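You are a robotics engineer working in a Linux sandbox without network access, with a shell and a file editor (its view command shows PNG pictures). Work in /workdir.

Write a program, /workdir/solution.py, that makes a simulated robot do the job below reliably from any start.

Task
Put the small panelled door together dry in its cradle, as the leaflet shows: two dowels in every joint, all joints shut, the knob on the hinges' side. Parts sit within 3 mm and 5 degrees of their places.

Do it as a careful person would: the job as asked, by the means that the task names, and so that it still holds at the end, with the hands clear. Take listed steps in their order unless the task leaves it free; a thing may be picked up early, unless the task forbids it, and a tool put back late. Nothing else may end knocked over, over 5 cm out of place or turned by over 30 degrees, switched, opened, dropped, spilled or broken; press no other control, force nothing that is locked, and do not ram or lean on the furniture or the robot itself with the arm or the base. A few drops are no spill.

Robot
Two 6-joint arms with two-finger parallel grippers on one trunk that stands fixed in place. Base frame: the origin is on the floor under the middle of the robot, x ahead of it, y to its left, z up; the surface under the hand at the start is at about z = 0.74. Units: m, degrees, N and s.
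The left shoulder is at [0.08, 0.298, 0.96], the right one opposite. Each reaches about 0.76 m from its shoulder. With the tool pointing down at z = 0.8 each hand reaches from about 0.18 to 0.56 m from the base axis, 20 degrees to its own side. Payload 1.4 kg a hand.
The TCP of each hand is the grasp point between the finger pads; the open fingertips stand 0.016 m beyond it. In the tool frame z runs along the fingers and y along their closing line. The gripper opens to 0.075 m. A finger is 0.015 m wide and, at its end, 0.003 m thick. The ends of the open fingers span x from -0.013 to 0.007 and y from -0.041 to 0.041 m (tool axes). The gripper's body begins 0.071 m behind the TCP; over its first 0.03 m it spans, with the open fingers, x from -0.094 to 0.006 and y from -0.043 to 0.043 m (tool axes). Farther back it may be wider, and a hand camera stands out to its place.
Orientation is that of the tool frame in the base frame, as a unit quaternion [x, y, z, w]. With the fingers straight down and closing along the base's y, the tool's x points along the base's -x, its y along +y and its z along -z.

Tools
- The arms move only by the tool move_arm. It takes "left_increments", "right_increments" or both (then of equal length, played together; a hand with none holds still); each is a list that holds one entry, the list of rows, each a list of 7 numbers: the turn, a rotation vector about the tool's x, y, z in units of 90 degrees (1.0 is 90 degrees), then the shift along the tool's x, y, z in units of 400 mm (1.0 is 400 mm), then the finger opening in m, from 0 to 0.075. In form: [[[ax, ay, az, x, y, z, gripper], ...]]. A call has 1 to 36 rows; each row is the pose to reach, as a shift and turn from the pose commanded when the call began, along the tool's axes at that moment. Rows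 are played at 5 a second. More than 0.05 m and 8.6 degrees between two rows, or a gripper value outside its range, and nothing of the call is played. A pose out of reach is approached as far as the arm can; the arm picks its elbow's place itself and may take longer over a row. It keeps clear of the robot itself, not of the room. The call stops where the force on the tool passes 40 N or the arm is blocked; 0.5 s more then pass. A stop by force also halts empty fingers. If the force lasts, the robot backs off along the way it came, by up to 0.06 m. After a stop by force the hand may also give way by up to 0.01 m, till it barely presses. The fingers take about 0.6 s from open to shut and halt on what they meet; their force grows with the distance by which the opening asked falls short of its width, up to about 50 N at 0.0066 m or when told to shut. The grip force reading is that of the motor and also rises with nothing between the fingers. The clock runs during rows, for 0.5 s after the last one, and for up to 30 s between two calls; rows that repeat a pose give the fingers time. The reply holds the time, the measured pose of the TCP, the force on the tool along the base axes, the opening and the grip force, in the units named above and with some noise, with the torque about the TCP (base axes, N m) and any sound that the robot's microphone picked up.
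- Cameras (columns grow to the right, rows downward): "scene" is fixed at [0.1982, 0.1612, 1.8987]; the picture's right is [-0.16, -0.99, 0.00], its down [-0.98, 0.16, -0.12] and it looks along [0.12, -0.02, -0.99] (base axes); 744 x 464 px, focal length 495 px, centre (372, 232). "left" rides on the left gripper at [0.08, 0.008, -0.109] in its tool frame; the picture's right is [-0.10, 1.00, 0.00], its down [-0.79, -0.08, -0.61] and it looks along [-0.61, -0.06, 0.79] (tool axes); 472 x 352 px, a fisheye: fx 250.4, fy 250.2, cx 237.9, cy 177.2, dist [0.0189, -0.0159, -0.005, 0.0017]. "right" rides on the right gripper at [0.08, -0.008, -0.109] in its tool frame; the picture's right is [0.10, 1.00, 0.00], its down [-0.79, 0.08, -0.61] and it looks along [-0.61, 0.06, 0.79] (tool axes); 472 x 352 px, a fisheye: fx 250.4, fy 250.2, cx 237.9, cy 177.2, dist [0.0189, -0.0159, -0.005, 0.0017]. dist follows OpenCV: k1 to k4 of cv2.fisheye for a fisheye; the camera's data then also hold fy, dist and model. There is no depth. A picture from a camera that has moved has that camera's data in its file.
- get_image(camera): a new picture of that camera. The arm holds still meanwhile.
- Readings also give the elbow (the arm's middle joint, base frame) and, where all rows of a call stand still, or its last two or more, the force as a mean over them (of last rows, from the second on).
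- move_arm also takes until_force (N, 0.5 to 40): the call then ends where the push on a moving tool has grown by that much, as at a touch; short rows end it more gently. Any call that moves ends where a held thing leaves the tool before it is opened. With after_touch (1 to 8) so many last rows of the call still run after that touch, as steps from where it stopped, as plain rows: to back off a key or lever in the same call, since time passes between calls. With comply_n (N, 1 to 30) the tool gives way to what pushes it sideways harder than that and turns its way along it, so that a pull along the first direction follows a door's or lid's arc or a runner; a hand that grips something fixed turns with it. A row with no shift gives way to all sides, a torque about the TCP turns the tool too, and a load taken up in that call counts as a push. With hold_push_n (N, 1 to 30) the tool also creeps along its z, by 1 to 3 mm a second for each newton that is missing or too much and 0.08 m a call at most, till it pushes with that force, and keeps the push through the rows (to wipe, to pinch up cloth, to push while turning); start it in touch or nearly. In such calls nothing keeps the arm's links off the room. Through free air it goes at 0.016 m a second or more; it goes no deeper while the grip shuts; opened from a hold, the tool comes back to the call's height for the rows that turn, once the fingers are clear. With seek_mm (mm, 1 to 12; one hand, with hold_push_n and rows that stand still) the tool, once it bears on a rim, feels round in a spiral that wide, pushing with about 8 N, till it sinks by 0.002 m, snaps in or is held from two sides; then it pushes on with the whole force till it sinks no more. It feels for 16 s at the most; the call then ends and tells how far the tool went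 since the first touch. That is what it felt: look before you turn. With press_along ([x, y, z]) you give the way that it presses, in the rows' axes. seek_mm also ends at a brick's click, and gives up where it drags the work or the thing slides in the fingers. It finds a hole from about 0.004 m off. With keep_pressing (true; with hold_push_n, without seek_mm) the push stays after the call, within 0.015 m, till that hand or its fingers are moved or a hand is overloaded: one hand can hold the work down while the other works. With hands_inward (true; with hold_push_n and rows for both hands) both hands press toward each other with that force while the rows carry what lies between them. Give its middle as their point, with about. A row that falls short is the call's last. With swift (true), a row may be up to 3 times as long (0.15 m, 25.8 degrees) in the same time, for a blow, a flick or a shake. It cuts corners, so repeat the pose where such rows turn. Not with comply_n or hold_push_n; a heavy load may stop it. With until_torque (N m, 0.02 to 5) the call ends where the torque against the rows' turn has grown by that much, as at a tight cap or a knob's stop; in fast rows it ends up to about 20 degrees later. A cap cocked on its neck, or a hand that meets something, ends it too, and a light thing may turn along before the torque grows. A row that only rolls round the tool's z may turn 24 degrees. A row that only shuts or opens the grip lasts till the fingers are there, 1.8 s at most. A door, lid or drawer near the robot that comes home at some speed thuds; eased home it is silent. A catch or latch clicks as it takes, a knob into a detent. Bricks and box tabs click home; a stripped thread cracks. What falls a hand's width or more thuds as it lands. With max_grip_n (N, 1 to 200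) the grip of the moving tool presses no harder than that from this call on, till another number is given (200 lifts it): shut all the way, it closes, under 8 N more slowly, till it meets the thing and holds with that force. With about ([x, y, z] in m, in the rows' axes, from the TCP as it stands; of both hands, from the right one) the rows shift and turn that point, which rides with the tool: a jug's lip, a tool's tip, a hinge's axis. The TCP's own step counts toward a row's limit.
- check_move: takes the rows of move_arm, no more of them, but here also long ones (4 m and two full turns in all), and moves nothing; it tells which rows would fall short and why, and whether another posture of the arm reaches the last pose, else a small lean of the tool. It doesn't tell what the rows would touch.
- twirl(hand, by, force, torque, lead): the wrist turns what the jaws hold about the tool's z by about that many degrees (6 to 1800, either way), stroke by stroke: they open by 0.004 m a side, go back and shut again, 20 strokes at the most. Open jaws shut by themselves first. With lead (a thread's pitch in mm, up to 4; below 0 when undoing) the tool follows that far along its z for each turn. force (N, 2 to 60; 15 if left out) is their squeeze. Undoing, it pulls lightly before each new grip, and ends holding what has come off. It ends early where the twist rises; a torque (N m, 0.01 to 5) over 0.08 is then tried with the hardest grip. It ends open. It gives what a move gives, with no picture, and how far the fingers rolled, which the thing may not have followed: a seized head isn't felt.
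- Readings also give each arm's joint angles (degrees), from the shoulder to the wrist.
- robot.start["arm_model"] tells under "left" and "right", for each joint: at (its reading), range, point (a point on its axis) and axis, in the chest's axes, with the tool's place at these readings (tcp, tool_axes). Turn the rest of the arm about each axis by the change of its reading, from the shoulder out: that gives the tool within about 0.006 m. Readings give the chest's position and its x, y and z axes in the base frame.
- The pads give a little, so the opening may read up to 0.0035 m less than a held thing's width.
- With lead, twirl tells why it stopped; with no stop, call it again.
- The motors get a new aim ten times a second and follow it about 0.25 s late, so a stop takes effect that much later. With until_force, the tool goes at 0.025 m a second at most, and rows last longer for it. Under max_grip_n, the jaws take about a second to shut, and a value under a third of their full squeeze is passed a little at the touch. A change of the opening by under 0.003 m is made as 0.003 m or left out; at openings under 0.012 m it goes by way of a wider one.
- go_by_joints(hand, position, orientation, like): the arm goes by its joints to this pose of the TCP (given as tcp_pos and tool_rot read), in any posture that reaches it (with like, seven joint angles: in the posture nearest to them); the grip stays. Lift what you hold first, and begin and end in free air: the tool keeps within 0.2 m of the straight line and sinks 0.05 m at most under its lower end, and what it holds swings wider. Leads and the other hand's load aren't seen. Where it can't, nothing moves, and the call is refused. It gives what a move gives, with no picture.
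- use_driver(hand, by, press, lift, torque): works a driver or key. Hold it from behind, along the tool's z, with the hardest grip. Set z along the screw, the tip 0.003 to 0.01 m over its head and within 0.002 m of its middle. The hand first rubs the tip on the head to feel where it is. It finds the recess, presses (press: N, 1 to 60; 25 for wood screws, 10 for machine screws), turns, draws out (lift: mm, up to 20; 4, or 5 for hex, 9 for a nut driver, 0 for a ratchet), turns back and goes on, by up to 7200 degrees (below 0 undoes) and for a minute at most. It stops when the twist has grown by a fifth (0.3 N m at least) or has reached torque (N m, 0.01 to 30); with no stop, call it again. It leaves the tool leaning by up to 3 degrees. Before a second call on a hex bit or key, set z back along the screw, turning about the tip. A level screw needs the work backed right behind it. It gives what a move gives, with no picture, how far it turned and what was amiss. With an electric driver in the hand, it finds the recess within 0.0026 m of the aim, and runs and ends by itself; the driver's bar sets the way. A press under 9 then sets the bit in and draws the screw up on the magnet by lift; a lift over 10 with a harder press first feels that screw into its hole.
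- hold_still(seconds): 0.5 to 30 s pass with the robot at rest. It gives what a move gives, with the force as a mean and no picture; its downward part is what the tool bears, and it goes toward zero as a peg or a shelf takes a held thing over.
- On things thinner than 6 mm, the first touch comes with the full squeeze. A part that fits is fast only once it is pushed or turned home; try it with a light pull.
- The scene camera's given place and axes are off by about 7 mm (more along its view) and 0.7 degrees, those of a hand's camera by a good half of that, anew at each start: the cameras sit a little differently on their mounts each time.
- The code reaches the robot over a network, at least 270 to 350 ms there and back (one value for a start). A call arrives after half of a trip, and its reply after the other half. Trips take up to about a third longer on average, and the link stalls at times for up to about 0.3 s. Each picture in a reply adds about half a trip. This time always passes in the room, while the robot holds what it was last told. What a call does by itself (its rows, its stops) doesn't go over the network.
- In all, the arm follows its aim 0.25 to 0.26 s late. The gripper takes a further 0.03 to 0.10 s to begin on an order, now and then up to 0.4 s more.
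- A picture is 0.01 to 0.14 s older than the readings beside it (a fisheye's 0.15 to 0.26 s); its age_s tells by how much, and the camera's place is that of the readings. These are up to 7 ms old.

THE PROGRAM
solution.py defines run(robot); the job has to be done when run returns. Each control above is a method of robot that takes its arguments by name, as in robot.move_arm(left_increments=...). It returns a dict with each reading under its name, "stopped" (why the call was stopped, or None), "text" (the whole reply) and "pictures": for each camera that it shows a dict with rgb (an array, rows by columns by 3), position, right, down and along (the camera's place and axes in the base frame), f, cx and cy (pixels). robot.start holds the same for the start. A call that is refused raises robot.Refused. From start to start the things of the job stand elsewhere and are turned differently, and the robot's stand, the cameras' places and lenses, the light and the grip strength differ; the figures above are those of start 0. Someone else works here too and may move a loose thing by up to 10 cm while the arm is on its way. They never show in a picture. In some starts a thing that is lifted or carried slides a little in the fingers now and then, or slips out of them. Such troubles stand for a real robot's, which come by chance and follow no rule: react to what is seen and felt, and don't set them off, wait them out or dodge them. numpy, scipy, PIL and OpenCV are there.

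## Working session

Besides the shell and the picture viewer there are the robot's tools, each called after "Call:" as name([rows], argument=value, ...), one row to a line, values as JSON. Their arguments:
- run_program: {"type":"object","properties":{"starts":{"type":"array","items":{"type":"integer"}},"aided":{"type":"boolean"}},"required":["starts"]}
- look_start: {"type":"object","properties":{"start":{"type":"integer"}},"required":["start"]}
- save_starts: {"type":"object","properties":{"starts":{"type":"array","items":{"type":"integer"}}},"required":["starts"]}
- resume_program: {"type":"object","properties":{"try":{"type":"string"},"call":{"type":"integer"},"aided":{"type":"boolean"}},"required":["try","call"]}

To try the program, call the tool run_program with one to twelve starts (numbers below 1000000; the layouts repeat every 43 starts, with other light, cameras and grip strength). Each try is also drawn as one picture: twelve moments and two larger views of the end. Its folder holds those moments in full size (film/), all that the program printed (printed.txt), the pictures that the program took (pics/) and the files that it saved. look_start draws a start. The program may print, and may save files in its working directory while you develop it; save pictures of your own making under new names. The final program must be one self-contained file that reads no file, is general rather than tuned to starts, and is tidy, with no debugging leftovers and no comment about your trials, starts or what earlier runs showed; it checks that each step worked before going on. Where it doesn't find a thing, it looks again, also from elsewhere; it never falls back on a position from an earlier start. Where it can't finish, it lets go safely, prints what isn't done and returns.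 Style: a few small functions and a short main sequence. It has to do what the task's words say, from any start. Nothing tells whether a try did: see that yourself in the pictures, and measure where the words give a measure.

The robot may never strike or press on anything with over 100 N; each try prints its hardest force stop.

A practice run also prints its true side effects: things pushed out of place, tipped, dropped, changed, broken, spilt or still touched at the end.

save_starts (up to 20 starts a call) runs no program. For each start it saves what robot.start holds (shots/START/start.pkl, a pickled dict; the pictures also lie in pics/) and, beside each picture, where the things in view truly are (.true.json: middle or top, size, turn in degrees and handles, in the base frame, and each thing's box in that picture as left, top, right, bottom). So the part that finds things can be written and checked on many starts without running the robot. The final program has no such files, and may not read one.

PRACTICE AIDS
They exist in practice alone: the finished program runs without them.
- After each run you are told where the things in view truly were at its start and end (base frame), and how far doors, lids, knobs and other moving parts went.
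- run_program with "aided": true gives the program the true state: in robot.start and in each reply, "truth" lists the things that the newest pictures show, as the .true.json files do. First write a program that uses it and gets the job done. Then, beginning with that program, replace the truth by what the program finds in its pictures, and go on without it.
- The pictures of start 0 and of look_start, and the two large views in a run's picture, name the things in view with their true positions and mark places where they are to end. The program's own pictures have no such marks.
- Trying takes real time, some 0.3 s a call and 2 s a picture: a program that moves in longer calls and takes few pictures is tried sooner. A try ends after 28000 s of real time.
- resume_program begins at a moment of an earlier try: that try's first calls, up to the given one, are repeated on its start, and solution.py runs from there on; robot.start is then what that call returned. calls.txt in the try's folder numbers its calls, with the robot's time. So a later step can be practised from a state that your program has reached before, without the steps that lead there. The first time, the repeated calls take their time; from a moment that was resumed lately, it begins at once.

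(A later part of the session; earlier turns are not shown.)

```bash
cd /workdir && cat src/e_find.py exp/dev.py exp/all.py
```

```text
# ---------------------------------------------------------------- finding things

class Space:
    """The cells above the table through which the views don't see its blue, and that no known thing fills."""
    CELL, CORNER, SIZE = 2.5 * MM, np.array([-252.5, -602.5, 5]) * MM, (230, 481, 24)

    def __init__(self, views, known):
        self.views, self.known, self.cells = views, [], np.indices(self.SIZE, np.int16).reshape(3, -1).T
        votes = np.zeros(len(self.cells), np.uint8)
        for view in views:
            votes += self.look_up(view, view.warmth < 0.15)
            self.cells, votes = self.cells[votes < 2], votes[votes < 2]
        for thing in known:
            self.add(thing)

    def look_up(self, view, mask):
        """What a mask over a view holds at each cell."""
        parts = (view.project(part * self.CELL + self.CORNER) for part in np.array_split(self.cells, 10))
        return np.concatenate([sample(mask.astype(np.uint8), uv, cv2.INTER_NEAREST) * view.shows(uv) for uv in parts])

    def add(self, thing):
        self.known.append(thing)
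        self.cells = self.cells[distance(thing.solids(), self.cells * self.CELL + self.CORNER) > MM]

    def guesses(self, kind, rests, least):
        """Of poses with these rotations and heights, those that strange wood fills best and surrounds least."""
        shape, wood = SHAPES[kind], np.zeros(self.SIZE, np.float32)
        votes = sum(self.look_up(view, view.strange_wood(self.known)) for view in self.views)
        wood[tuple(self.cells.T)] = 1 if kind == 'leaflet' else np.minimum(0.2 + votes / 10, 1)
        probes = np.random.default_rng(0).uniform(shape.points.min(0) - 0.01, shape.points.max(0) + 0.01, (20000, 3))
        depth = distance(shape.solids, probes)
        core, halo = probes[(depth < -2 * MM) & (depth > -0.01)], probes[(depth > 4 * MM) & (depth < 9 * MM)]
        rows, small = [], kind == 'dowel'
        for k, (R, z) in enumerate(rests):
            cells = self.cells[self.cells[:, 2] == round(((z if small else 0.012) - self.CORNER[2]) / self.CELL)]
            cells = (cells if small else cells[~(cells[:, :2] % 2).any(1)]) * (1, 1, 0)
            shares = []
            for points in (core, halo):
                points = points @ R.T + (z - self.CORNER[2]) * UP
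                points = points[(points[:, 2] > -2 * MM) & (points[:, 2] < (0.055 if small else 0.018))][:40]
                index = cells[:, None] + np.round(points / self.CELL).astype(int)
                shares.append(wood.flat[np.ravel_multi_index(np.moveaxis(index, -1, 0), self.SIZE, 'clip')].mean(1))
            places = cells * self.CELL + (*self.CORNER[:2], z)
            rows.append(np.c_[shares[0] - 0.6 * shares[1], np.full(len(cells), k), places])
        rows = np.vstack(rows)
        rows = rows[np.argsort(-rows[:, 0])[:np.sum(rows[:, 0] > least)]]
        poses = np.array([pose(R) for R, _ in rests])[rows[:, 1].astype(int)]
        poses[:, :3, 3] = rows[:, 2:]
        best = np.flatnonzero(self.borne(poses))[:9000] if small else slice(2000)
        return poses[best][np.argsort(-least * rows[best, 0] - self.rate(kind, poses[best], 1 if small else 3))]

    def borne(self, poses):
        """Which of these dowels don't stand upright in the air or in a solid thing."""
        feet, borne = poses[:, :3, 3] - 20 * MM * UP, abs(poses[:, 2, 2]) < np.cos(7 * DEG)
        for thing in self.known:
            gap = distance(thing.solids(), feet + 2.5 * MM * UP)
            borne |= (distance(thing.solids(), feet - 2.5 * MM * UP) < 0) & ((gap > 0) | (thing.kind == 'rack'))
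        return borne | (feet[:, 2] < 2.5 * MM)

    def rate(self, kind, poses, leeway):
        """How well the upper edges of a shape match the views at each of many poses."""
        edges, small = SHAPES[kind].edges[SHAPES[kind].edges[:, 2] > -12 * MM], kind == 'dowel'
        edges = edges[::1 + len(edges) // 50]
        total, count = 0, 2
        for view in self.views:
            turned = facing(kind, poses, view.eye)
            uv = view.project(carry(turned, edges[:, :3]))
            run = view.project(carry(turned, edges[:, :3] + 1e-4 * edges[:, 3:])) - uv
            match, weight = view.match(uv, run, leeway).mean(1), view.shows(uv).mean(1)
            if small:
                tops = carry(turned, [(0, 0, 17 * MM)])[:, 0]
                weight = view.clear(tops, self.known) * np.minimum(1, (0.3 / length(view.eye - tops)) ** 2)
                match *= weight * (sample(view.warmth, view.project(tops)) > 0.6)
            total, count = total + match, count + weight
        return total / count

    def best_fit(self, kind, T):
        """A thing fitted to the views from this pose and from the likeliest ones near it, with its support."""
        freedom = spread(3, 3, 3, 8, 8, 8) if kind == 'dowel' else spread(5, 5, 0, 0, 0, 8 if kind.endswith('rail') else 2)
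        best, random = (0, Thing(kind, T)), np.random.default_rng(0)
        for _ in range(4):
            thing = Thing(kind, T)
            for reaches in ((4, 3, 3), (3, 2, 1.5)):
                fit = refine(thing, self.views, self.known, freedom, reaches)
            best = max(best, (fit.support * (fit.samples > 80), thing), key=lambda pair: pair[0])
            if not 0.25 < best[0] < 0.68 or not self.plausible(best[1]):
                break
            centre = pose(p=best[1].at)
            near = centre @ twists(0.7 * freedom * random.normal(size=(400, 6))) @ inv(centre) @ best[1].T
            T = near[np.argmax(self.rate(kind, near, 1))]
        return best

    def find(self, kind, rests, total, wood=0.3, support=0.45):
        """Looks for things of a kind until so many are known; returns the new ones."""
        found, missing = [], total - sum(thing.kind.endswith(kind) for thing in self.known)
        poses = self.guesses(kind, rests, wood) if missing > 0 else []
        for _ in range(missing + 6):
            if len(found) == missing or not len(poses):
                break
            score, thing = self.best_fit(kind, poses[0])
            good = score > support and self.plausible(thing)
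            log('   ', kind, thing.at / MM, 'tilt %.0f' % (np.arccos(abs(thing.T[2, 2]).clip(0, 1)) / DEG), round(score, 2), 0, self.rate(kind, thing.T[None], 1)[0], good)  # DEV
            if good:
                found.append(thing)
                self.add(thing)
                poses = poses[distance(thing.solids(), poses[:, :3, 3]) > 4.5 * MM]
            else:
                poses = poses[length(poses[:, :3, 3] - poses[0, :3, 3]) > 7 * MM]
        return found

    def plausible(self, thing):
        body = 0.8 * thing.points() + 0.2 * thing.at
        depth = min(np.percentile(distance(t.solids(), body), 50 if t.kind == 'rack' else 10) for t in self.known)
        return depth > 0 and (thing.kind != 'dowel' or self.borne(thing.T[None]) & (self.rate('dowel', thing.T[None], 1) > 0.16))


def refine(thing, views, others, sigma, reaches=(4, 3, 2, 1.5)):
    """Moves a thing to where the views show it, by about sigma in the bench's axes."""
    fit = align([thing], views, others, sigma, pose(p=thing.at), reaches)
    thing.T = fit.move @ thing.T
    return fit


def resting(kind, yaws, R=np.eye(3)):
    """Rotations and heights of a shape that rests on the table."""
    return [(rz(yaw * DEG) @ R, -(SHAPES[kind].points @ R[2]).min()) for yaw in yaws]


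HALF_TURN = pose(rz(np.pi))
UPRIGHT_DOWELS = [(np.eye(3), z * MM) for z in (20, 26, 30, 42)]
FALLEN_DOWELS = resting('dowel', range(0, 180, 15), ry(90 * DEG)) + [
    (rz(yaw * DEG) @ ry(tilt * DEG), z * MM) for tilt, heights in ((70, (12, 20, 28)), (50, (15, 22, 30)), (25, (20, 28)))
    for z in heights for yaw in range(0, 360, 20)]
FALLEN_RAILS = resting('rail', range(0, 180, 6), ry(90 * DEG)) + resting('rail', range(0, 180, 6), rx(90 * DEG))


def groove_shade(rail, side, views, others):
    """How much darker than beside it a rail is where it may have a groove."""
    spots = np.array([(0, side * 22, z) for z in (-55, 55)] + [(0, side * 25, z) for z in (-20, 10, 40)]) * MM
    normals = np.array([-UP, UP] + [(0, side, 0)] * 3) @ rail.T[:3, :3].T
    rows = [carry(rail.T, spots + (x * MM, 0, 0)) for x in (-7.5, 0, 7.5)]
    shade, count = 0, 1e-9
    for view in views:
        sight = view.eye - rows[1]
        weight = (normals * sight).sum(1).clip(0) ** 2 / length(sight) ** 6
        weight *= np.all([view.clear(row, [t for t in others if t is not rail]) for row in rows], axis=0)
        one, middle, other = (sample(view.tones, view.project(row))[:, 0] for row in rows)
        shade, count = shade + weight @ (1 - middle / np.minimum(one, other)).clip(-0.2), count + weight.sum()
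    return shade / count


def tell_grooves(rail, views, others):
    """Names a rail by its grooves; an end rail is turned so that its groove faces along its y."""
    shades = [groove_shade(rail, side, views, others) for side in (1, -1)]
    log('    grooves', np.array(shades))  # DEV
    rail.kind = 'middle rail' if min(shades) > 0.17 else 'end rail'
    if rail.kind == 'end rail' and shades[1] > shades[0]:
        rail.T = rail.T @ HALF_TURN


def square_up(dowel):
    """Turns a dowel about its axis so that its y is level; one that about stands or lies is taken to do so."""
    axis = dowel.T[:3, 2] * np.copysign(1, dowel.T[2, 2])
    tilt = np.arccos(min(axis[2], 1))
    tilt = 0 if tilt < 7 * DEG else 90 * DEG if tilt > 83 * DEG else tilt
    lying = tilt == 90 * DEG and dowel.at[2] < 8 * MM
    dowel.T = pose(rz(np.arctan2(axis[1], axis[0])) @ ry(tilt), (*dowel.at[:2], 5 * MM if lying else dowel.at[2]))


def take_stock(views, door, earlier):
    """The loose things that the views show. Those known from earlier are first sought where they were."""
    space = Space(views, door)
    for thing in earlier:
        support, thing = space.best_fit(thing.kind, thing.T)
        gone = sum(view.misses(thing, space.known) for view in views) > 1
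        log('    earlier', thing.kind, thing.at / MM, round(support, 2), gone)  # DEV
        if support > 0.35 and not gone and space.plausible(thing):
            space.add(thing)
    space.find('leaflet', resting('leaflet', range(-20, 21, 2)), 1)
    space.find('rack', resting('rack', range(0, 180, 3)), 1)
    for stile in space.find('knob stile', resting('knob stile', range(0, 360, 2)), 1):
        knobs = [carry(stile.T, [(side * 27 * MM, y * MM, 0) for y in (-5, 0, 5)]) for side in (-1, 1)]
        seen = [sum((sample(view.warmth, view.project(knob)) > 0.15) | ~view.clear(knob, []) for view in views) for knob in knobs]
        log('    knob', seen)  # DEV
        if seen[1].sum() > seen[0].sum():
            stile.T = stile.T @ HALF_TURN
    space.find('stand', resting('stand', range(0, 180, 3)), 1)
    for stand, side in product([t for t in space.known if t.kind == 'stand'], (-1, 1)):
        panel = Thing('panel', stand.T @ pose(p=(0, side * 60 * MM, 52 * MM)))
        fit = refine(panel, views, space.known, spread(2, 2, 0.3, 1, 1, 1))
        log('    panel', round(fit.support, 2), fit.samples)  # DEV
        if fit.support > 0.35 and all(length(panel.at - t.at) > 20 * MM for t in space.known):
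            space.add(panel)
    space.find('rail', resting('rail', range(0, 180, 10)), 3)
    space.find('rail', FALLEN_RAILS, 3)
    for rests, wood, support in ((UPRIGHT_DOWELS, 0.05, 0.55), (FALLEN_DOWELS, 0.45, 0.33), (UPRIGHT_DOWELS, 0.3, 0.55)):
        space.find('dowel', rests, 12, wood, support)
    loose = space.known[len(door):]
    for thing in loose:
        if thing.family == 'rail':
            tell_grooves(thing, views, space.known)
        elif thing.kind == 'dowel':
            square_up(thing)
    return loose


def seen_in_door(part, views, things):
    """A part of the door as the views show it: as it should be if they hardly show it, None if it is gone."""
    seen, pivot = Thing(part.kind, part.T), pose(p=part.at)
    others = [seen if t is part else t for t in things]
    view = max(views, key=lambda view: len(view.open_edges(seen, others)))
    edges = view.open_edges(seen, others)
    if len(edges) < 12:
        return seen
    move = search(view, edges, pivot, np.array([[0, 0, (15 if part.kind == 'panel' else 5) * MM, 0, 0, 0]]))
    sigma = spread(0.5, 0.5, 10, 1 if part.family == 'stile' else 0.2, 0.2, 0.3)
    fit = max((align([seen], views, others, sigma, pivot, move=move) for move in (np.eye(4), move)),
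              key=lambda fit: fit.support - 0.1 * (abs(fit.move[2, 3]) > 2 * MM))
    seen.T = fit.move @ seen.T
    log('  seen', part.kind, part.at[1:] / MM, round(move[2, 3] / MM, 1), offset(part.T, seen.T) / UNIT, round(fit.support, 2), fit.samples)  # DEV
    return seen if fit.support > 0.2 else None


# ---------------------------------------------------------------- development harness
import pickle, time, sys, traceback, json
LOG = open('log.txt', 'w')
UNIT = np.array([MM] * 3 + [DEG] * 3)
np.set_printoptions(precision=1, suppress=True, linewidth=200)
REC = None
LIMIT = 1250
def log(*a):
    print(*[str(x).replace('\n', '') if isinstance(x, np.ndarray) else x for x in a], file=LOG, flush=True)

class Recorder:
    def __init__(self, robot, first=0):
        global REC
        self.robot, self.count, self.truth, self.time = robot, first, None, 0
        self.start, self.Refused, REC = robot.start, robot.Refused, self
    def __getattr__(self, name):
        def call(**kw):
            self.count += 1
            if self.count > LIMIT: raise RuntimeError('call limit')
            reply = getattr(self.robot, name)(**kw)
            self.truth, self.time = reply.get('truth', self.truth), reply.get('time', self.time)
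            if 'truth' in reply and name == 'get_image': watch(reply['truth'])
            if reply.get('stopped') or 'ound' in reply.get('text', ''): log('   !!', self.count, reply['text'][:300].replace('\n', ' '))
            return reply
        return call

SEEN = []
NAMES = {'fluted dowel': 'dowel', 'twin-grooved rail': 'middle rail', 'plywood door panel': 'panel', 'slotted block': 'stand', 'dowel holder': 'rack'}
JOB = None
def watch(truth):
    for t in truth:
        kind, c = NAMES.get(t['name'], t['name']), np.array(t['centre'])
        if kind in SHAPES and not any(k == kind and length(c - p) < 0.003 for k, p in SEEN):
            tips = [(h.foot @ forward(h.q))[:3, 3] for h in JOB.hands if h.load] if JOB else []
            if not any(length(c - p) < 0.12 for p in tips):
                if JOB and JOB.surveys: log('  truth new', REC.count, kind, c * 1000, t['yaw'], t['tilt'])
                SEEN.append((kind, c))
def compare(job):
    log('stock', [(t.kind[:3], *(t.at / MM).round().astype(int).tolist(), *([round(np.arccos(min(1, abs(t.T[2, 2]))) / DEG)] if abs(t.T[2, 2]) < .99 else [])) for t in job.loose], len(job.loose), 'dowels', sum(t.kind == 'dowel' for t in job.loose))

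SNAPS = open('snaps.pkl', 'wb')
def snap(tag, view, things):
    ok, png = cv2.imencode('.png', view.rgb)
    pickle.dump(dict(tag=tag, call=REC.count, truth=REC.truth, things=[(t.kind, t.T.copy()) for t in things],
                     view=dict(rgb=png, T=view.T, focal=view.focal, centre=view.centre, fisheye=view.fisheye, gripper=(view.gripper.T, view.gripper.opening))), SNAPS)
    SNAPS.flush()

def checkpoint(job):
    th = lambda ts: [(t.kind, t.T) for t in ts]
    hands = [{k: v for k, v in h.__dict__.items() if k not in ('robot', 'reply', 'sightings', 'load')} | dict(sightings=[(dict(q=v.q, torques=v.torques, lag=v.lag), s) for v, s in h.sightings.items()], load=h.load and (h.load.kind, h.load.T)) for h in job.hands]
    more = {k: v for k, v in job.__dict__.items() if k not in ('hands', 'busy', 'door', 'loose', 'steps')}
    pickle.dump(dict(hands=hands, busy=job.busy and job.busy.side, door=th(job.door[2:]), loose=th(job.loose), more=more), open(f'state_{REC.count}.pkl', 'wb'))
    log('== checkpoint', REC.count, 't=%.0f' % REC.time)

def restore(robot, run, call):
    S = pickle.load(open(f'/workdir/runs/{run}/state_{call}.pkl', 'rb'))
    job = Job(Recorder(robot, call))
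    for h, d in zip(job.hands, S['hands']):
        class Stub:
            def __init__(self, d): self.__dict__ = d
        h.__dict__.update(d); h.sightings = {Stub(v): s for v, s in d.get('sightings', [])}; h.load = d['load'] and Thing(*d['load'])
        if h.side == S['busy']: job.busy = h
    job.door += [min(sum(job.steps, []), key=lambda g: length(g.at - T[:3, 3])) for _, T in S['door']]; job.loose = [Thing(*t) for t in S['loose']]
    job.surveys = 1; job.__dict__.update(S['more'])
    global JOB; JOB = job
    return job

def angles(T):
    z = T[:3, 2]; return 'yaw %.0f pitch %.0f' % (np.arctan2(-T[0, 1], T[1, 1]) / DEG, np.arctan2(-T[2, 0], -T[2, 2]) / DEG)
def describe(m, goals):
    return f'MOVE @{REC.count} {m.hand.side} {m.thing.kind} {m.thing.at / MM} {angles(m.start)} -> {"" if m.goal in goals else "table "}{m.goal.at / MM} {angles(m.end)} cost {m.cost:.1f}'

def guarded(f):
    def run(robot):
        try:
            f(robot)
        except Exception:
            log(traceback.format_exc()); print(traceback.format_exc().splitlines()[-1])
    return run

@guarded
def run(robot):
    global JOB
    JOB = job = Job(Recorder(robot))
    work(job, 2)
    job.park()
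    log('END', [[g.kind for g in s] for s in job.missing()]); print('missing', sum(map(len, job.missing())), 'surveys', job.surveys)
```

```bash
cd /workdir && cat src/f_plan.py
```

```text
# ---------------------------------------------------------------- planning

def in_door(kind, y, z, T=np.eye(4)):
    return Thing(kind, shifted(T, np.array([0, y, z]) * MM))


LOWER_DOWELS, UPPER_DOWELS = ([in_door('dowel', y, z) for y in HOLES] for z in (STILE_TOP, RAIL_TOP))
RAILS = [in_door('end rail', -125, 100), in_door('middle rail', 0, 100), in_door('end rail', 125, 100, HALF_TURN)]
PANELS = [in_door('panel', y, 99) for y in (-62.5, 62.5)]


@dataclass(eq=False)
class Grip:
    """The tool's pose in a thing's frame, the thing's width, how unhandy that is, and how short of home it lets go."""
    T: np.ndarray
    width: float
    cost: float
    short: float


def make_grip(point, yaw, pitch, width, cost, pad=(0, 0, 0), short=0):
    """The grip that lays a point of the pads on a point of the thing, in mm and degrees."""
    R = pointing(yaw * DEG, pitch * DEG)
    return Grip(pose(R, (point - R @ pad) * MM), width * MM, cost, short * MM)


GRIPS = {
    'dowel': [make_grip((0, 0, 12), 0, p, 10, abs(p - 20) / 15, (0, 0, 9)) for p in (20, 8, 32, 44, -5, -20)]
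    + [make_grip((0, 0, 10), 0, 53, 10, 5, (0, 0, 12.5)), make_grip((0, 0, 12), 0, -46, 10, 6, (3.5, 0, 13.5))]
    + [make_grip((0, 0, z), 0, p, 10, 8, (2, 0, 12.5)) for p in (70, 90, -70) for z in (0, 13)],
    'rail': [make_grip((0, 0, 42), yaw, p, width, abs(p - 15) / 15 + (width < 30), (-3, 0, 0))
             for yaw, width in ((0, 50), (90, 24), (180, 50), (270, 24)) for p in (15, 0, 28, 40, 52, 64, -15, -46)]
    + [make_grip((0, 0, 0), yaw, 90, width, 8, (0, 0, 8)) for yaw, width in ((0, 50), (90, 24), (180, 50), (270, 24))],
    'panel': [make_grip((0, y, 60 - depth), 90, p, 5, abs(p - 8) / 30 + depth / 30 + abs(y) / 40)
              for p in range(-16, 25, 8) for y in (0, -12, 12) for depth in (15, 30, 45, 55)]
    + [make_grip((0, 0, 20), 90, 32, 5, 2.5)]
    + [make_grip((0, y, 42), 90, p, 5, 3 + short / 10, short=short)
       for p, short in ((-24, 14), (-32, 24), (-40, 36)) for y in (0, -12, -24)],
    'stile': [make_grip((0, side * y, 2), side * 90, p, 24, abs(p) / 30 + y / 20)
              for side in (1, -1) for p in range(-45, 46, 15) for y in (26, 38, 50)],
}
FLIPS = [np.eye(4), pose(ry(np.pi))]
SYMMETRIES = {
    'dowel': np.array([flip @ pose(rz(yaw * DEG)) for flip in FLIPS for yaw in range(0, 360, 15)]),
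    'end rail': np.array(FLIPS),
    'middle rail': np.array(FLIPS + [HALF_TURN @ flip for flip in FLIPS]),
    'panel': np.array([np.eye(4), HALF_TURN]),
    'knob stile': np.array([np.eye(4)]),
}
RESTS = {
    'dowel': [resting('dowel', [0]), resting('dowel', range(0, 180, 45), ry(90 * DEG))],
    'rail': [resting('rail', range(0, 360, 45)), resting('rail', range(0, 360, 45), ry(90 * DEG))],
    'panel': [resting('panel', range(0, 180, 30))],
    'stile': [resting('knob stile', range(0, 360, 20))],
}


class Surroundings:
    """The table and things that a hand has to keep clear of."""

    def __init__(self, things):
        self.parts = [(t.points(), t.solids()) for t in things]
        self.bounds = np.array([(points.min(0), points.max(0)) for points, _ in self.parts])

    def near(self, points, margin):
        near = (points.min(0) - margin < self.bounds[:, 1]) & (self.bounds[:, 0] < points.max(0) + margin)
        return [self.parts[k] for k in np.flatnonzero(near.all(1))]

    def gap(self, thing, table=-1.5 * MM):
        points, solids = thing.points(), thing.solids()
        gaps = [points[:, 2].min() - table, 30 * MM]
        for their_points, their_solids in self.near(points, 30 * MM):
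            gaps += [distance(their_solids, points).min(), distance(solids, their_points).min()]
        return min(gaps)

    def arm_gap(self, hand, q):
        """The gap to the wrist and the forearm."""
        _, _, elbow, wrist, centre, _ = carry(hand.base, links(q)[1])
        points = np.vstack([np.linspace(centre, wrist, 3), np.linspace(wrist, elbow, 7)])
        return min([30 * MM] + [distance(solids, points).min() - 42 * MM for _, solids in self.near(points, 70 * MM)])

    def hides(self, point, eye):
        return any(hidden(eye, point[None], solids, 0)[0] for _, solids in self.near(np.array([point, eye]), 0))


def approach_cost(hand, T, thing, opening, around, way, short):
    """How unhandy it is to bring the gripper straight down from a way above a pose at a thing to short of it."""
    pivot = thing.foot() + way * UP
    top, lean = hand.within_reach(shifted(T, (way + 4 * MM) * UP), pivot, 9 if thing.kind == 'panel' else 3)
    if top is None:
        return np.inf
    gap = around.arm_gap(hand, hand.joints_for(T))
    for height in np.linspace(short, way + 20 * MM, 4):
        gap = min(gap, around.gap(hand.gripper(shifted(T, height * UP), opening)))
        if gap < 0.5 * MM:
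            return np.inf
    return lean + 8 * MM / gap + 4 * around.hides(pivot + 5 * MM * UP, (hand.tool_at(top) @ hand.camera)[:3, 3])


def best_approach(hand, thing, grip, opening, around, way, short=0.0):
    """The cost and tool pose of the handiest way to hold a thing in a grip where it is."""
    poses = thing.T @ SYMMETRIES[thing.kind] @ grip.T
    q = inverse(inv(hand.base) @ poses) - hand.model[6:12]
    costs = 6 * DEG / room(q).clip(1e-6) + (q[:, 4] ** 2 + 0.4 * q[:, 5] ** 2) + 20 * poses[:, 2, 1] ** 2
    costs += ((-45 * DEG - q[:, 2]).clip(0) / (10 * DEG)) ** 2
    costs[(room(q) < 2 * DEG) | (poses[:, 2, 2] > -0.4) | (abs(poses[:, 2, 1]) > 0.4)] = np.inf
    best = np.inf, None
    for k in np.argsort(costs):
        if costs[k] >= best[0]:
            break
        cost = costs[k] + approach_cost(hand, poses[k], thing, opening, around, way, short)
        best = min(best, (cost, poses[k]), key=lambda pair: pair[0])
    return best


@dataclass
class Move:
    """A hand takes a thing in a grip and brings it to a pose."""
    cost: float = np.inf
    hand: Hand = None
    thing: Thing = None
    grip: Grip = None
    start: np.ndarray = None
    end: np.ndarray = None
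    goal: Thing = None


WAY_IN = {'dowel': 20 * MM, 'rail': 20 * MM, 'panel': 116 * MM, 'stile': 20 * MM}
WAY_OUT = {'dowel': 20 * MM, 'rail': 20 * MM, 'panel': 30 * MM, 'stile': 20 * MM}


class Planner:
    """Plans moves among things as they now stand."""

    def __init__(self, hands, things):
        self.hands, self.things = hands, things
        self.around = lru_cache(None)(lambda moved: Surroundings([t for t in things if t is not moved]))
        self.take, self.put = lru_cache(None)(self.take), lru_cache(None)(self.put)

    def take(self, hand, thing, grip):
        return best_approach(hand, thing, grip, grip.width + 10 * MM, self.around(thing), WAY_OUT[thing.family])

    def put(self, hand, goal, grip):
        return best_approach(hand, goal, grip, max(grip.width + 6 * MM, 13 * MM), self.around(None),
                             WAY_IN[goal.family], grip.short)

    def grips(self, thing):
        return product(sorted(GRIPS[thing.family], key=lambda grip: grip.cost), self.hands)

    def in_place(self, thing, goal=None):
        """The handiest way to take hold of a thing where it is."""
        best = Move()
        for grip, hand in self.grips(thing):
            if grip.cost + 0.5 > best.cost:
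                break
            take, start = self.take(hand, thing, grip)
            if grip.cost + take < best.cost:
                best = Move(grip.cost + take, hand, thing, grip, start, start, goal)
        return best

    def direct(self, thing, goal, limit=np.inf):
        """The handiest move of a thing to a goal."""
        best = Move()
        for grip, hand in self.grips(thing):
            if grip.cost + 1 > min(best.cost, limit):
                break
            put, end = self.put(hand, goal, grip)
            if grip.cost + put < best.cost:
                take, start = self.take(hand, thing, grip)
                if grip.cost + put + take < best.cost:
                    best = Move(grip.cost + put + take, hand, thing, grip, start, end, goal)
        return best

    def free_places(self, thing, rests):
        """The thing as it could rest on the table, beginning with the places that both arms reach best."""
        chest = self.hands[0].base @ inv(self.hands[0].foot)
        spots = carry(chest, [(x, y, 0.74) for x in np.arange(0.26, 0.52, 0.03) for y in np.arange(-0.48, 0.49, 0.04)])
        for spot, (R, z) in product(sorted(spots, key=lambda spot: length(spot - carry(chest, (0.35, 0, 0.74)))), rests):
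            place = Thing(thing.kind, pose(R, (*spot[:2], z)))
            if place.points()[:, 0].min() > -0.24 and self.around(thing).gap(place, -np.inf) > 25 * MM:
                yield place

    def aside(self, move):
        """The move that brings what a hand holds to a free place instead."""
        for place in self.free_places(move.thing, sum(RESTS[move.thing.family], [])):
            cost, end = self.put(move.hand, place, move.grip)
            if cost < 15:
                return replace(move, end=end, goal=place)
        raise NoWay(f'there is no room for the {move.thing.kind}')

    def roundabout(self, thing, goals, coming=()):
        """The move to a place on the table from which a thing gets on best, when other things have come."""
        others, best, least = [t for t in self.things if t is not thing], Move(), np.inf
        now, later = Planner(self.hands, others), Planner(self.hands, [*others, *coming])
        for rests in RESTS[thing.family]:
            for place in islice(self.free_places(thing, rests), 25 * len(rests)):
                move = now.direct(thing, place, least)
                if move.cost < least:
                    onward = min(later.direct(place, goal, least - move.cost).cost for goal in goals)
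                    onward = min(onward, 40 + min(later.in_place(place).cost, 30))
                    if move.cost + onward < least:
                        best, least = move, move.cost + onward
            if best.hand:
                break
        return best


def next_move(hands, things, loose, goals):
    """The handiest move of a loose part to one of the goals, else towards them.

    Parts that the rails and panels would shut in go first, and dowels of that sort are moved away in time.
    """
    coming = [part for part in RAILS + PANELS if part not in things]
    now, later = Planner(hands, things), Planner(hands, things + coming)
    urge = {t: min(later.in_place(t).cost, 40) for t in loose if t.family in ('dowel', goals[0].family)}
    if goals == RAILS:
        for dowel in (t for t in urge if t.kind == 'dowel' and urge[t] > now.in_place(t).cost + 6):
            if (move := now.roundabout(dowel, UPPER_DOWELS[::2], coming)).hand:
                return move
    pairs = [(thing, goal) for thing in urge for goal in goals if thing.kind == goal.kind]
    def rank(move):
        if goals[0].kind != 'panel' or move.hand is None:
            return move.cost - urge.get(move.thing, 0)
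        then = Planner(hands, [t for t in things if t is not move.thing] + [move.goal])
        return move.cost + min([99] + [then.direct(t, goal).cost for t, goal in pairs if t != move.thing and goal != move.goal])

    move = min((now.direct(*pair) for pair in pairs), default=Move(), key=rank)
    for thing in sorted(dict(pairs), key=urge.get):
        if move.hand is None and thing.kind != 'panel':
            move = now.roundabout(thing, [goal for goal in goals if goal.kind == thing.kind])
    if move.hand is None:
        raise NoWay(f'no {goals[0].family} is within reach' if pairs else f'a {goals[0].family} is missing')
    return move


def route(hand, goal, around, height, opening):
    """Three legs of readings that lead to a pose: straight up, across at a height or over what is higher, and down."""
    def gap(q):
        return min(around.arm_gap(hand, q), *map(around.gap, hand.body(hand.tool_at(q), opening)))

    def rise(T, margin):
        """How far a pose must rise to be clear."""
        lift = max(0, height - hand.lowest(T))
        while gap(q := hand.near(shifted(T, lift * UP))) < margin or hand.lowest(hand.tool_at(q)) < height - 3 * MM:
            lift += 10 * MM
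        return lift

    def climb(T, lift):
        return [hand.near(shifted(T, z * UP)) for z in np.linspace(0, lift, 2 + int(lift / (20 * MM)))]

    ends, ways = (hand.tool, goal), []
    lifts = np.array([rise(T, 12 * MM) for T in ends])
    first, last = (hand.near(shifted(T, lift * UP)) for T, lift in zip(ends, lifts))
    shares = np.linspace(0, 1, 4 + int(abs(last - first).max() / (4 * DEG)))
    for inward in (0, 0.06, 0.12, 0.18):
        with suppress(NoWay):
            poses = [shifted(hand.tool_at(first + share * (last - first)), (-inward * np.sin(np.pi * share), 0, 0))
                     for share in shares]
            more = np.r_[0, [rise(T, 20 * MM if abs(last - first).max() > 8 * DEG else 10 * MM) for T in poses[1:-1]], 0]
            more = ndimage.maximum_filter1d(more, 3)
            across = np.array([hand.near(shifted(T, lift * UP)) for T, lift in zip(poses, more)])
            least = min(map(gap, np.vstack([across, (across[1:] + across[:-1]) / 2])))
            log('    route', inward, lifts / MM, more / MM, 'least %.0f' % (least / MM))  # DEV
            if least > 8 * MM and min(length(forward(q)[:2, 3]) for q in across) > 0.13:
                ways.append((more.max() + inward / 2, more[[0, -1]] + lifts, across))
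                if more.max() < 35 * MM:
                    break
    if not ways:
        raise NoWay(f'the {hand.side} hand has no free way')
    _, lifts, across = min(ways, key=lambda way: way[0])
    up, down = (climb(T, lift) if lift > MM else [] for T, lift in zip(ends, lifts))
    return up[1:], list(across[1:]), down[-2::-1]
```

```bash
cd /workdir && cat src/g_work.py
```

```text
# ---------------------------------------------------------------- the work

SWAYS = {'dowel': (0, 0, 5), 'rail': (2.5, 0, 0), 'stile': (2, 0, 0)}
# A panel's way down its grooves: depth of its near corner and push towards it in mm, roll and lean in degrees,
# and how deep the near and the far corner must then be.
THREADING = [(7, -3, 7, 3, (3, -9)), (8, 3, 6, 2, (3, -9)), (13, 3, 1.5, 2, (3, 3)), (30, 0, 0, 0, (20, 20)),
             (60, 0, 0, 0, (50, 50)), (90, 0, 0, 0, (80, 80)), (114, 0, 0, 0, (105, 105)), (120, 0, 0, 0, (113, 113))]


def sways(move):
    """The turns by which a part is rocked while it is pushed in."""
    return np.outer((0.6, 1, 0.6, -0.6, -1, -0.6) * 2, SWAYS[move.goal.family]) * DEG


class Job:
    """The two hands, the door as far as it is built, and the things that are still loose."""

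    def __init__(self, robot):
        self.hands, self.busy = [Hand(robot, side) for side in ('left', 'right')], None
        self.door, self.loose, self.surveys, self.stale = list(CRADLE), [], 0, False
        self.steps = [LOWER_DOWELS, RAILS, PANELS, UPPER_DOWELS, [in_door('knob stile', 0, 177.5)]]

    @property
    def things(self):
        left = self.hands[0]
        return [*self.door, *self.loose, Thing('trunk', left.base @ inv(left.foot))]

    def missing(self):
        """For each step that is not done, the places that are still empty."""
        steps = [[goal for goal in step if all(length(goal.at - t.at) > 8 * MM for t in self.door)] for step in self.steps]
        return [step for step in steps if step]

    # ------------------------------------------------------------ moving and looking

    def ceiling(self):
        """The height at which the hands pass over the loose things."""
        return 25 * MM + max(t.points()[:, 2].max() for t in [CRADLE[1], *self.loose] if t.kind != 'leaflet')

    def go(self, hand, T, height=None, opening=None):
        """Brings a hand to a pose over the tops of things, once the other is out of the way."""
        if self.busy not in (None, hand):
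            self.park()
        self.busy = hand
        opening = hand.opening if opening is None else opening
        up, across, down = route(hand, T, Surroundings(self.things), height or self.ceiling(), opening)
        hand.travel(up, 0.025)
        hand.opening = opening
        hand.travel(across)
        hand.travel(down, 0.025)

    def park(self):
        if self.busy:
            self.go(self.busy, self.busy.tool_at(self.busy.parked()), HEADROOM)
            self.busy = None

    def look(self, hand, T, opening):
        """A picture from a pose, or from as far above it as things demand."""
        around = Surroundings(self.things)
        while min(around.gap(hand.gripper(hand.tool_at(q := hand.near(T)), opening)), around.arm_gap(hand, q)) < 20 * MM:
            T = shifted(T, 15 * MM * UP)
        self.go(hand, T, HEADROOM, opening)
        hand.play_rows([hand.aim])
        return hand.picture()

    def picture(self, hand):
        """A picture from where a hand is; it is noted if a loose thing has gone from its place."""
        view = hand.picture()
        things = self.things + hand.body(view.gripper.T)[1:] * bool(hand.load)
        for thing in self.loose:
            if view.misses(thing, things):
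                log('  GONE', thing.kind, thing.at / MM); snap('gone', view, [thing])  # DEV
                self.stale = True
        return view

    def survey(self):
        """Each hand looks round the bench and so learns where it stands; then the loose things are noted."""
        views, random = [], np.random.default_rng(self.surveys)
        self.park()
        for hand in self.hands:
            hand.go_by_joints(hand.parked())
        for hand in self.hands:
            if views and not self.surveys:
                hand.stands_beside(self.hands[0])
            own = []
            for k, (target, angles) in enumerate(LOOKOUTS[hand.side]):
                elsewhere = random.uniform(-1, 1, 5) * (40, 40, 15, 5, 5) * bool(self.surveys)
                with suppress(NoWay):
                    T = lookout(hand, target + elsewhere[:2], angles + elsewhere[2:])
                    own.append(self.look(hand, T, 0.075 if k in (0, 3, 7) else 0.02))
                    hand.learn(own[-1], self.door)
            hand.review(own, self.door)
            log(hand.side, len(own), len(hand.sightings), hand.base[:3, 3] / MM, hand.model[6:12] / DEG)  # DEV
            views += own
        for view in views: snap('survey', view, [])  # DEV
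        self.loose = take_stock(views, self.door, self.loose)
        self.surveys, self.stale = self.surveys + 1, False
        compare(self)  # DEV

    # ------------------------------------------------------------ taking things

    def sight_thing(self, move):
        """Looks at a thing from just above it; returns the tool pose, as the arm reckons it, at which to grip."""
        hand, thing, others = move.hand, move.thing, [t for t in self.things if t is not move.thing]
        around, tilt = Surroundings(others), np.arccos(min(abs(thing.T[2, 2]), 1)) / DEG
        opening = max(move.grip.width + np.array([22, 16, 10]) * MM, key=lambda opening: (
            min(around.gap(hand.gripper(move.start, opening), -1), 5 * MM), opening))
        rise = thing.points()[:, 2].max() + 18 * MM - hand.lowest(move.start)
        self.go(hand, shifted(move.start, rise * UP), opening=opening)
        view, leaning = self.picture(hand), 5 if 7 < tilt < 83 else 0.3
        was = thing.T  # DEV
        fit = refine(thing, [view], others, spread(4, 4, 0.7, leaning, leaning, 4), (9, 6, 4, 3, 2, 1.5))
        snap('hover', view, [thing]); log('  hover', offset(was, thing.T) / UNIT, round(fit.support, 2), fit.samples)  # DEV
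        if thing.family == 'rail': log('  shades', thing.kind, 100 * np.array([groove_shade(thing, side, [view], others) for side in (1, -1)]))  # DEV
        if self.stale or fit.support < 0.3:
            raise Trouble(f'things round the {thing.kind} are not where they were')
        return fit.move @ move.start

    def pick(self, move):
        hand, thing, start = move.hand, move.thing, self.sight_thing(move)
        opening = hand.opening
        hand.lower(start)
        hand.set_opening(0)
        log('  shut', round(hand.gap / MM, 1), offset(start, hand.tool) / UNIT)  # DEV
        if not -3.5 * MM < hand.gap - move.grip.width < 2 * MM:
            hand.set_opening(opening)
            raise Trouble(f'the fingers missed the {thing.kind}')
        self.loose.remove(thing)
        view = hand.picture()
        hand.load = Thing(thing.kind, inv(start) @ thing.T)
        hand.load.T[:3, 3] = (inv(hand.tool) @ thing.T)[:3, 3] * (1, 0, 1) + hand.load.at * (0, 1, 0)
        self.check_load(hand, view, spread(1, 0.5, 0.5, 0.5, 0.5, 0.5), np.inf)

    def check_load(self, hand, view, sigma, margin):
        """Notes how the thing sits in the fingers. It is taken to have slid if that fits the view better by a margin."""
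        held, pivot = hand.body(view.gripper.T)[1], levelled(view.gripper.T)
        fit = align([held], [view], self.things, sigma, pivot, (3, 2, 1.5))
        slide = search(view, view.open_edges(held, self.things), pivot, np.diag(spread(0.7, 0, 6, 0, 2.5, 0))[[0, 2, 4]])
        slid = align([held], [view], self.things, spread(0.5, 0.5, 5, 0.4, 1.5, 0.4), pivot, move=slide)
        log('  load', untwist(inv(pivot) @ fit.move @ pivot) / UNIT, round(fit.support, 2), fit.samples, 'slid', (untwist(inv(pivot) @ slid.move @ pivot) / UNIT)[[0, 2, 4]], round(slid.support, 2), 'SLID' * bool(slid.support > fit.support + margin))  # DEV
        fit = slid if slid.support > fit.support + margin else fit
        hand.load.T = inv(view.gripper.T) @ fit.move @ held.T
        snap('load', view, hand.body(view.gripper.T)[1:])  # DEV
        return fit.support

    def inspect(self, hand, T):
        """Stops beside a pose where bare table shows behind the load's tip, and looks whether the load has slid."""
        around, T = Surroundings(self.things), shifted(T, max(0, self.ceiling() - hand.lowest(T)) * UP)

        def clutter(T):
            tip, eye = carry(T, hand.tip), carry(T, hand.camera[:3, 3])
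            behind = tip + (tip - eye) * tip[2] / (eye - tip)[2]
            return (min(map(around.gap, hand.body(T))) < 12 * MM,
                    sum(around.hides(behind + np.array([x, y, 1]) * MM, tip) for x in (-12, 12) for y in (-25, 0, 25)))

        self.go(hand, min((shifted(T, (x * MM, y * MM, 0)) for x in (-70, -95, -120, 0) for y in (0, -40, 40)), key=clutter))
        if self.check_load(hand, self.picture(hand), spread(0.5, 0.5, 0.8, 0.4, 1, 0.4), 0.02) < 0.25:
            raise Trouble(f'the {hand.load.kind} has turned in the fingers')

    # ------------------------------------------------------------ putting things in

    def seated(self, move):
        """The tool pose next to the planned one at which its load lies on the goal."""
        poses = move.goal.T @ SYMMETRIES[move.goal.kind] @ inv(move.hand.load.T)
        return poses[np.argmax((poses[:, :3, :3] * move.end[:3, :3]).sum((1, 2)))]

    def sight_goal(self, move, mouth):
        """The tool pose, as the arm reckons it, at which its load would be home, by what shows round a point."""
        hand = move.hand
        view = self.picture(hand)
        self.check_load(hand, view, spread(0.3, 0.3, 0.3, 0.2, 0.2, 0.2), 0.12)
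        reckoned, things = view.T, self.things + hand.body(view.gripper.T)[1:]
        fit = locate(view, self.door, things, spread(3, 3, 3, 0.5, 0.5, 0.5), (8, 6, 4, 3, 2, 1.5))
        things[-1].T = view.gripper.T @ hand.load.T
        seat = align(self.door[1:], [view], things, spread(1.5, 1.5, 0.1, 0.1, 0.1, 0.3), pose(p=mouth), radius=0.05)
        snap('goal', view, self.door + things[-1:])  # DEV
        log('  locate', offset(reckoned @ inv(hand.camera), view.gripper.T) / UNIT, round(fit.support, 2), fit.samples, 'seat', (carry(seat.move, mouth) - mouth) / MM, round(seat.support, 2), seat.samples)  # DEV
        return reckoned @ inv(view.T) @ seat.move @ self.seated(move)

    def line_up(self, move, tip, entry):
        """Brings a point of the load to just above where it goes in; returns the tool pose for the load's home.

        The entry leads from that pose to the one at which the load begins to go in.
        """
        hand = move.hand
        for visit in (self.inspect, self.go):
            home = self.seated(move)
            hand.tip = carry(inv(home), tip)
            visit(hand, shifted(entry @ home, 25 * MM * UP))
        for heights in ((19, 14, 10, 7), (5, 3.5, 2)):
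            home = self.sight_goal(move, carry(entry, tip))
            hand.tip = carry(inv(self.seated(move)), tip)
            hand.steer(entry @ home, heights)
        return home

    def start_in(self, move):
        """Sets the load on where it goes in, until a light push sinks it; returns the tool pose for its home."""
        hand, way = move.hand, WAY_IN[move.goal.family]
        for doubt in (0, 0, -1.5, 1.5, -3, 3):
            doubt = doubt * MM * np.cross(move.end[:3, 1], UP)
            home = shifted(self.line_up(move, move.goal.foot(), pose(p=way * UP + doubt)), doubt)
            hand.steer(shifted(home, way * UP), (0.5, -1.5, -4))
            if any(hand.press(home, force, sways(move) if force > 7 else ()) < way - sunk * MM
                   for force, sunk in ((7, 6), (13, 3), (16, 3), (19, 3))):
                return home
            hand.press(home, 0)
        raise Trouble(f'the {move.goal.kind} does not go in')

    def push_home(self, move, home):
        """Pushes ever harder, rocking the load, until it sinks no more."""
        hand, left = move.hand, move.hand.above(home)
        for force in (12, 16, 19, 22, 25, 28, 28, 28)[move.goal.kind == 'dowel':]:
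            was, left = left, hand.press(home, force, sways(move))
            if force > 12 and (left < -1.5 * MM or left < 1.5 * MM and was - left < MM):
                break
        for force in (8, 0):
            hand.press(home, force)

    @staticmethod
    def panel_pose(move, depth, push, roll, lean, sweep=0.0, yaw=0.0):
        """Leads from a panel's home to a stage of its way in; also gives its near and far lower corners."""
        side = np.sign(move.end[1, 0])
        corners = move.goal.foot() + np.outer((1, -1), (0, side * 43 * MM, 0))
        tilted = turned(np.eye(4), corners[0], np.array([-side * roll, -lean, side * yaw]) * DEG)
        return shifted(tilted, np.array([sweep, side * push, -depth]) * MM + WAY_IN['panel'] * UP), corners

    def thread(self, move, home, stages):
        """Feeds a panel through stages of its way, feeling sideways where it sticks. Did it get through?"""
        for depth, *stage, needed in stages:
            excess = max(0, depth - 120 + move.grip.short / MM)
            stage, needed = [depth - excess, *stage], np.subtract(needed, excess)
            sweeps = [[(0, 0)]] + [[(-k, -k * turn), (k, k * turn), (0, 0)] for k in (2, 4, 6) for turn in (0, 0.5)]
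            for sweep in sweeps:
                poses, corners = zip(*(self.panel_pose(move, *stage, *aside) for aside in sweep))
                move.hand.glide([T @ home for T in poses], 2 * MM)
                depths = WAY_IN['panel'] - (carry(move.hand.tool @ inv(home), corners[0]) - corners[0])[:, 2]
                log('  thread', stage[0], depths / MM, (carry(move.hand.tool @ inv(home), corners[0]) - corners[0])[:, :2] / MM, offset(home, move.hand.tool)[3:] / DEG)  # DEV
                if np.all(depths > needed * MM):
                    break
            else:
                return False
        return True

    def start_panel(self, move):
        """Brings a panel into its grooves, first the corner that the camera sees; returns the tool pose for its home."""
        for push, sweep in ((-3, 0.3), (-3, 0.3), (-4.5, 0), (-1.5, 0.6), (-6, 0.3), (-3, 1.2), (-3, -0.6)):
            entry, corners = self.panel_pose(move, 0, push, *THREADING[0][2:4], sweep)
            home = self.line_up(move, corners[0], entry)
            home = shifted(home, (sweep * MM, np.sign(move.end[1, 0]) * (push + 3) * MM, 0))
            if self.thread(move, home, THREADING[:4]):
                return home
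            move.hand.glide([shifted(move.hand.tool, 5 * MM * UP), shifted(entry @ home, 15 * MM * UP)], 4 * MM)
        raise Trouble('the panel does not go in')

    def let_go(self, move):
        """Opens the fingers as far as there is room."""
        hand, around = move.hand, Surroundings(self.things)
        hand.load, hand.tip = None, np.zeros(3)
        openings = np.maximum(move.grip.width + np.array([18, 12, 6]) * MM, 13 * MM)
        hand.set_opening(max(openings, key=lambda o: (min(around.gap(hand.gripper(opening=o), -1), 3 * MM), o)))

    def drive_home(self, move, home):
        """Brings a part that has gone in all the way home and lets it go."""
        try:
            self.thread(move, home, THREADING[4:]) if move.goal.kind == 'panel' else self.push_home(move, home)
        finally:
            self.let_go(move)
            self.door.append(move.goal)

    def set_down(self, move):
        hand = move.hand
        for visit in (self.inspect, self.go):
            home = self.seated(move)
            hand.tip = carry(inv(home), move.goal.foot())
            visit(hand, shifted(home, 30 * MM * UP))
        hand.steer(home, (22, 14, 8, 4, 1, -2, -4))
        rest = Thing(move.goal.kind, shifted(move.goal.T, (carry(hand.tool, hand.tip) - move.goal.foot()) * (1, 1, 0)))
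        log('  set down', offset(home, hand.tool) / UNIT)  # DEV
        self.let_go(move)
        self.loose.append(rest)

    def carry_out(self, move):
        """Makes a move; what does not go in is put back on the table."""
        log(describe(move, sum(self.steps, [])))  # DEV
        self.pick(move)
        try:
            if not any(move.goal in step for step in self.steps):
                return self.set_down(move)
            self.drive_home(move, self.start_panel(move) if move.goal.kind == 'panel' else self.start_in(move))
        except Trouble:
            log('  trouble with a load:', sys.exc_info()[1])  # DEV
            move.hand.relax()
            if move.hand.load:
                self.set_down(Planner(self.hands, self.things).aside(move))
            raise

    # ------------------------------------------------------------ the steps

    def build(self, goals):
        """Fills the empty places of one step."""
        while goals := [goal for goal in goals if goal not in self.door]:
            if self.stale:
                self.survey()
            self.carry_out(next_move(self.hands, self.things, self.loose, goals))
            checkpoint(self)  # DEV

    def check_door(self):
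        """Looks at the door from the side. Parts that stand proud are pushed home, those that are gone struck off."""
        for _ in range(3):
            hand, top = min(self.hands, key=lambda hand: abs(hand.base[1, 3])), max(t.points()[:, 2].max() for t in self.door)
            views = [self.look(hand, pose(pointing(0, 15 * DEG), (-45 * MM, y * MM, top + 45 * MM)), 0.075) for y in (-70, 70)]
            for view in views:
                locate(view, self.door, self.things, spread(3, 3, 3, 0.5, 0.5, 0.5), (8, 6, 4, 3, 2, 1.5))
            seen = {part: seen_in_door(part, views, self.things) for part in self.door[2:]}
            for view in views: snap('door', view, self.door)  # DEV
            self.door = CRADLE + [part for part in seen if seen[part]]
            if len(self.door) < len(seen) + 2:
                raise Trouble('a part has come out of the door')
            proud = [part for part in seen
                     if (seen[part].points() - part.points())[:, 2].max() > (4 if part.kind == 'panel' else 2) * MM]
            if not proud:
                return
            for part in proud:
                self.press_again(part, seen[part])
        raise Trouble(f'the {proud[0].kind} does not go home')

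    def press_again(self, goal, part):
        self.door.remove(goal)
        self.loose.append(part)
        try:
            move = Planner(self.hands, self.things).in_place(part, goal)
            log('AGAIN', describe(move, [goal]))  # DEV
            self.pick(move)
        except Trouble:
            self.loose.remove(part)
            self.door.append(goal)
            raise
        home = self.seated(move)
        move.hand.tip = carry(inv(home), goal.foot())
        self.drive_home(move, shifted(home, (move.hand.tool - home)[:3, 3] * (1, 1, 0)))


def work(job, patience=10):
    """Goes through the leaflet's steps; after a trouble it looks round anew and goes on."""
    for troubles in range(patience + 1):
        try:
            if troubles or not job.surveys:
                job.survey()
                checkpoint(job)  # DEV
            while True:
                if len(job.door) > len(CRADLE):
                    job.check_door()
                if not job.missing():
                    return
                job.build(job.missing()[0])
        except Trouble as trouble:
            log('TROUBLE', trouble, '@', REC.count)  # DEV
            print(f'Trouble: {trouble}.')
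            if any(hand.load for hand in job.hands):
                return
            for hand in job.hands:
                hand.relax()
```

```bash
cd /workdir && ls runs/036_start1 runs/036_start26 | head -40; tail -5 runs/036_start1/log.txt; tail -3 runs/036_start26/log.txt; tail -3 runs/036_start42/log.txt; cat runs/036_start1/printed.txt | tail; cat snaps.py; ls *.py
```

```text
runs/036_start1:
calls.txt
film
film.png
log.txt
pics
printed.txt
snaps.pkl
solution.py
state_119.pkl
state_78.pkl

runs/036_start26:
calls.txt
film
film.png
log.txt
pics
printed.txt
snaps.pkl
solution.py
  sight [0.5 0.4 0.4 0.1 0.1 0.2] 0.86 205
  sight [0.6 0.5 0.5 0.1 0.1 0.1] 0.77 65
  sight [0.5 0.5 0.4 0.1 0.1 0.2] 0.6 48
  sight [0.5 0.4 0.5 0.1 0.1 0.2] 0.71 82
right 12 22 [-439.3 -470.2  219.7] [ 0.   0.6 -0.1 -0.8 -0.6 -0.8]
  sight [0.7 0.5 0.7 0.2 0.2 0.2] 0.6 48
right 11 10 [-498.2 -418.1  217.8] [-0.   0.2 -0.8 -2.4 -0.5 -0.9]
    leaflet [ 198.8 -358.3   10. ] tilt 0 0.75 0 0.35873272727272726 True
  sight [0.5 0.4 0.4 0.1 0.1 0.2] 0.61 54
right 12 12 [-333.5 -317.2  219.2] [-0.   0.9 -0.3  0.3  0.5  4.5]
    leaflet [ 220.5 -274.2   10. ] tilt 0 0.63 0 0.42867304625199354 True
Trouble: the left arm was stopped: stopped in row 16 (left hand): the arm was blocked; the commanded pose is now the measured one.
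from lib import *
def load(run):
    out=[]; f=open(glob.glob(f'/workdir/runs/{run}*/snaps.pkl')[0],'rb')
    while True:
        try: d=pickle.load(f)
        except EOFError: break
        d['view']['rgb']=cv2.imdecode(d['view']['rgb'],1); d['v']=mkview(d['view']); d['T']=[Thing(*t) for t in d['things']]; out.append(d)
    return out
def draw(d,s=2,marks=True):
    v=d['v']; im=cv2.resize(v.rgb,None,fx=s,fy=s,interpolation=cv2.INTER_CUBIC)
    for t in d['T'] if marks else []:
        for u in v.project(v.open_edges(t,d['T'])[:,:3]): cv2.circle(im,tuple((((u+.5)*s-.5)*16).astype(int)),10,(0,255,0),-1,shift=4)
    return im
if __name__=='__main__':
    S=load(sys.argv[1])
    if len(sys.argv)==2: print([(i,d['tag'],d['call']) for i,d in enumerate(S)])
    else: save('m',[draw(S[abs(int(k))],2,k[0]!='-')[:480,270:670] for k in sys.argv[2:]],3)
an1.py
ba1.py
ba2.py
ba3.py
cr.py
crop.py
dims.py
ed.py
findcr.py
kin0.py
kn.py
lib.py
lib0.py
mont.py
ortho.py
plot.py
snaps.py
solution.py
t1.py
t10.py
t11.py
t12.py
t13.py
t14.py
t15.py
t16.py
t17.py
t18.py
t19.py
t2.py
t20.py
t3.py
t4.py
t5.py
t6.py
t7.py
t8.py
t9.py
t_cal.py
t_cov.py
t_cov2.py
t_fit.py
t_look.py
t_ov.py
t_z.py
```

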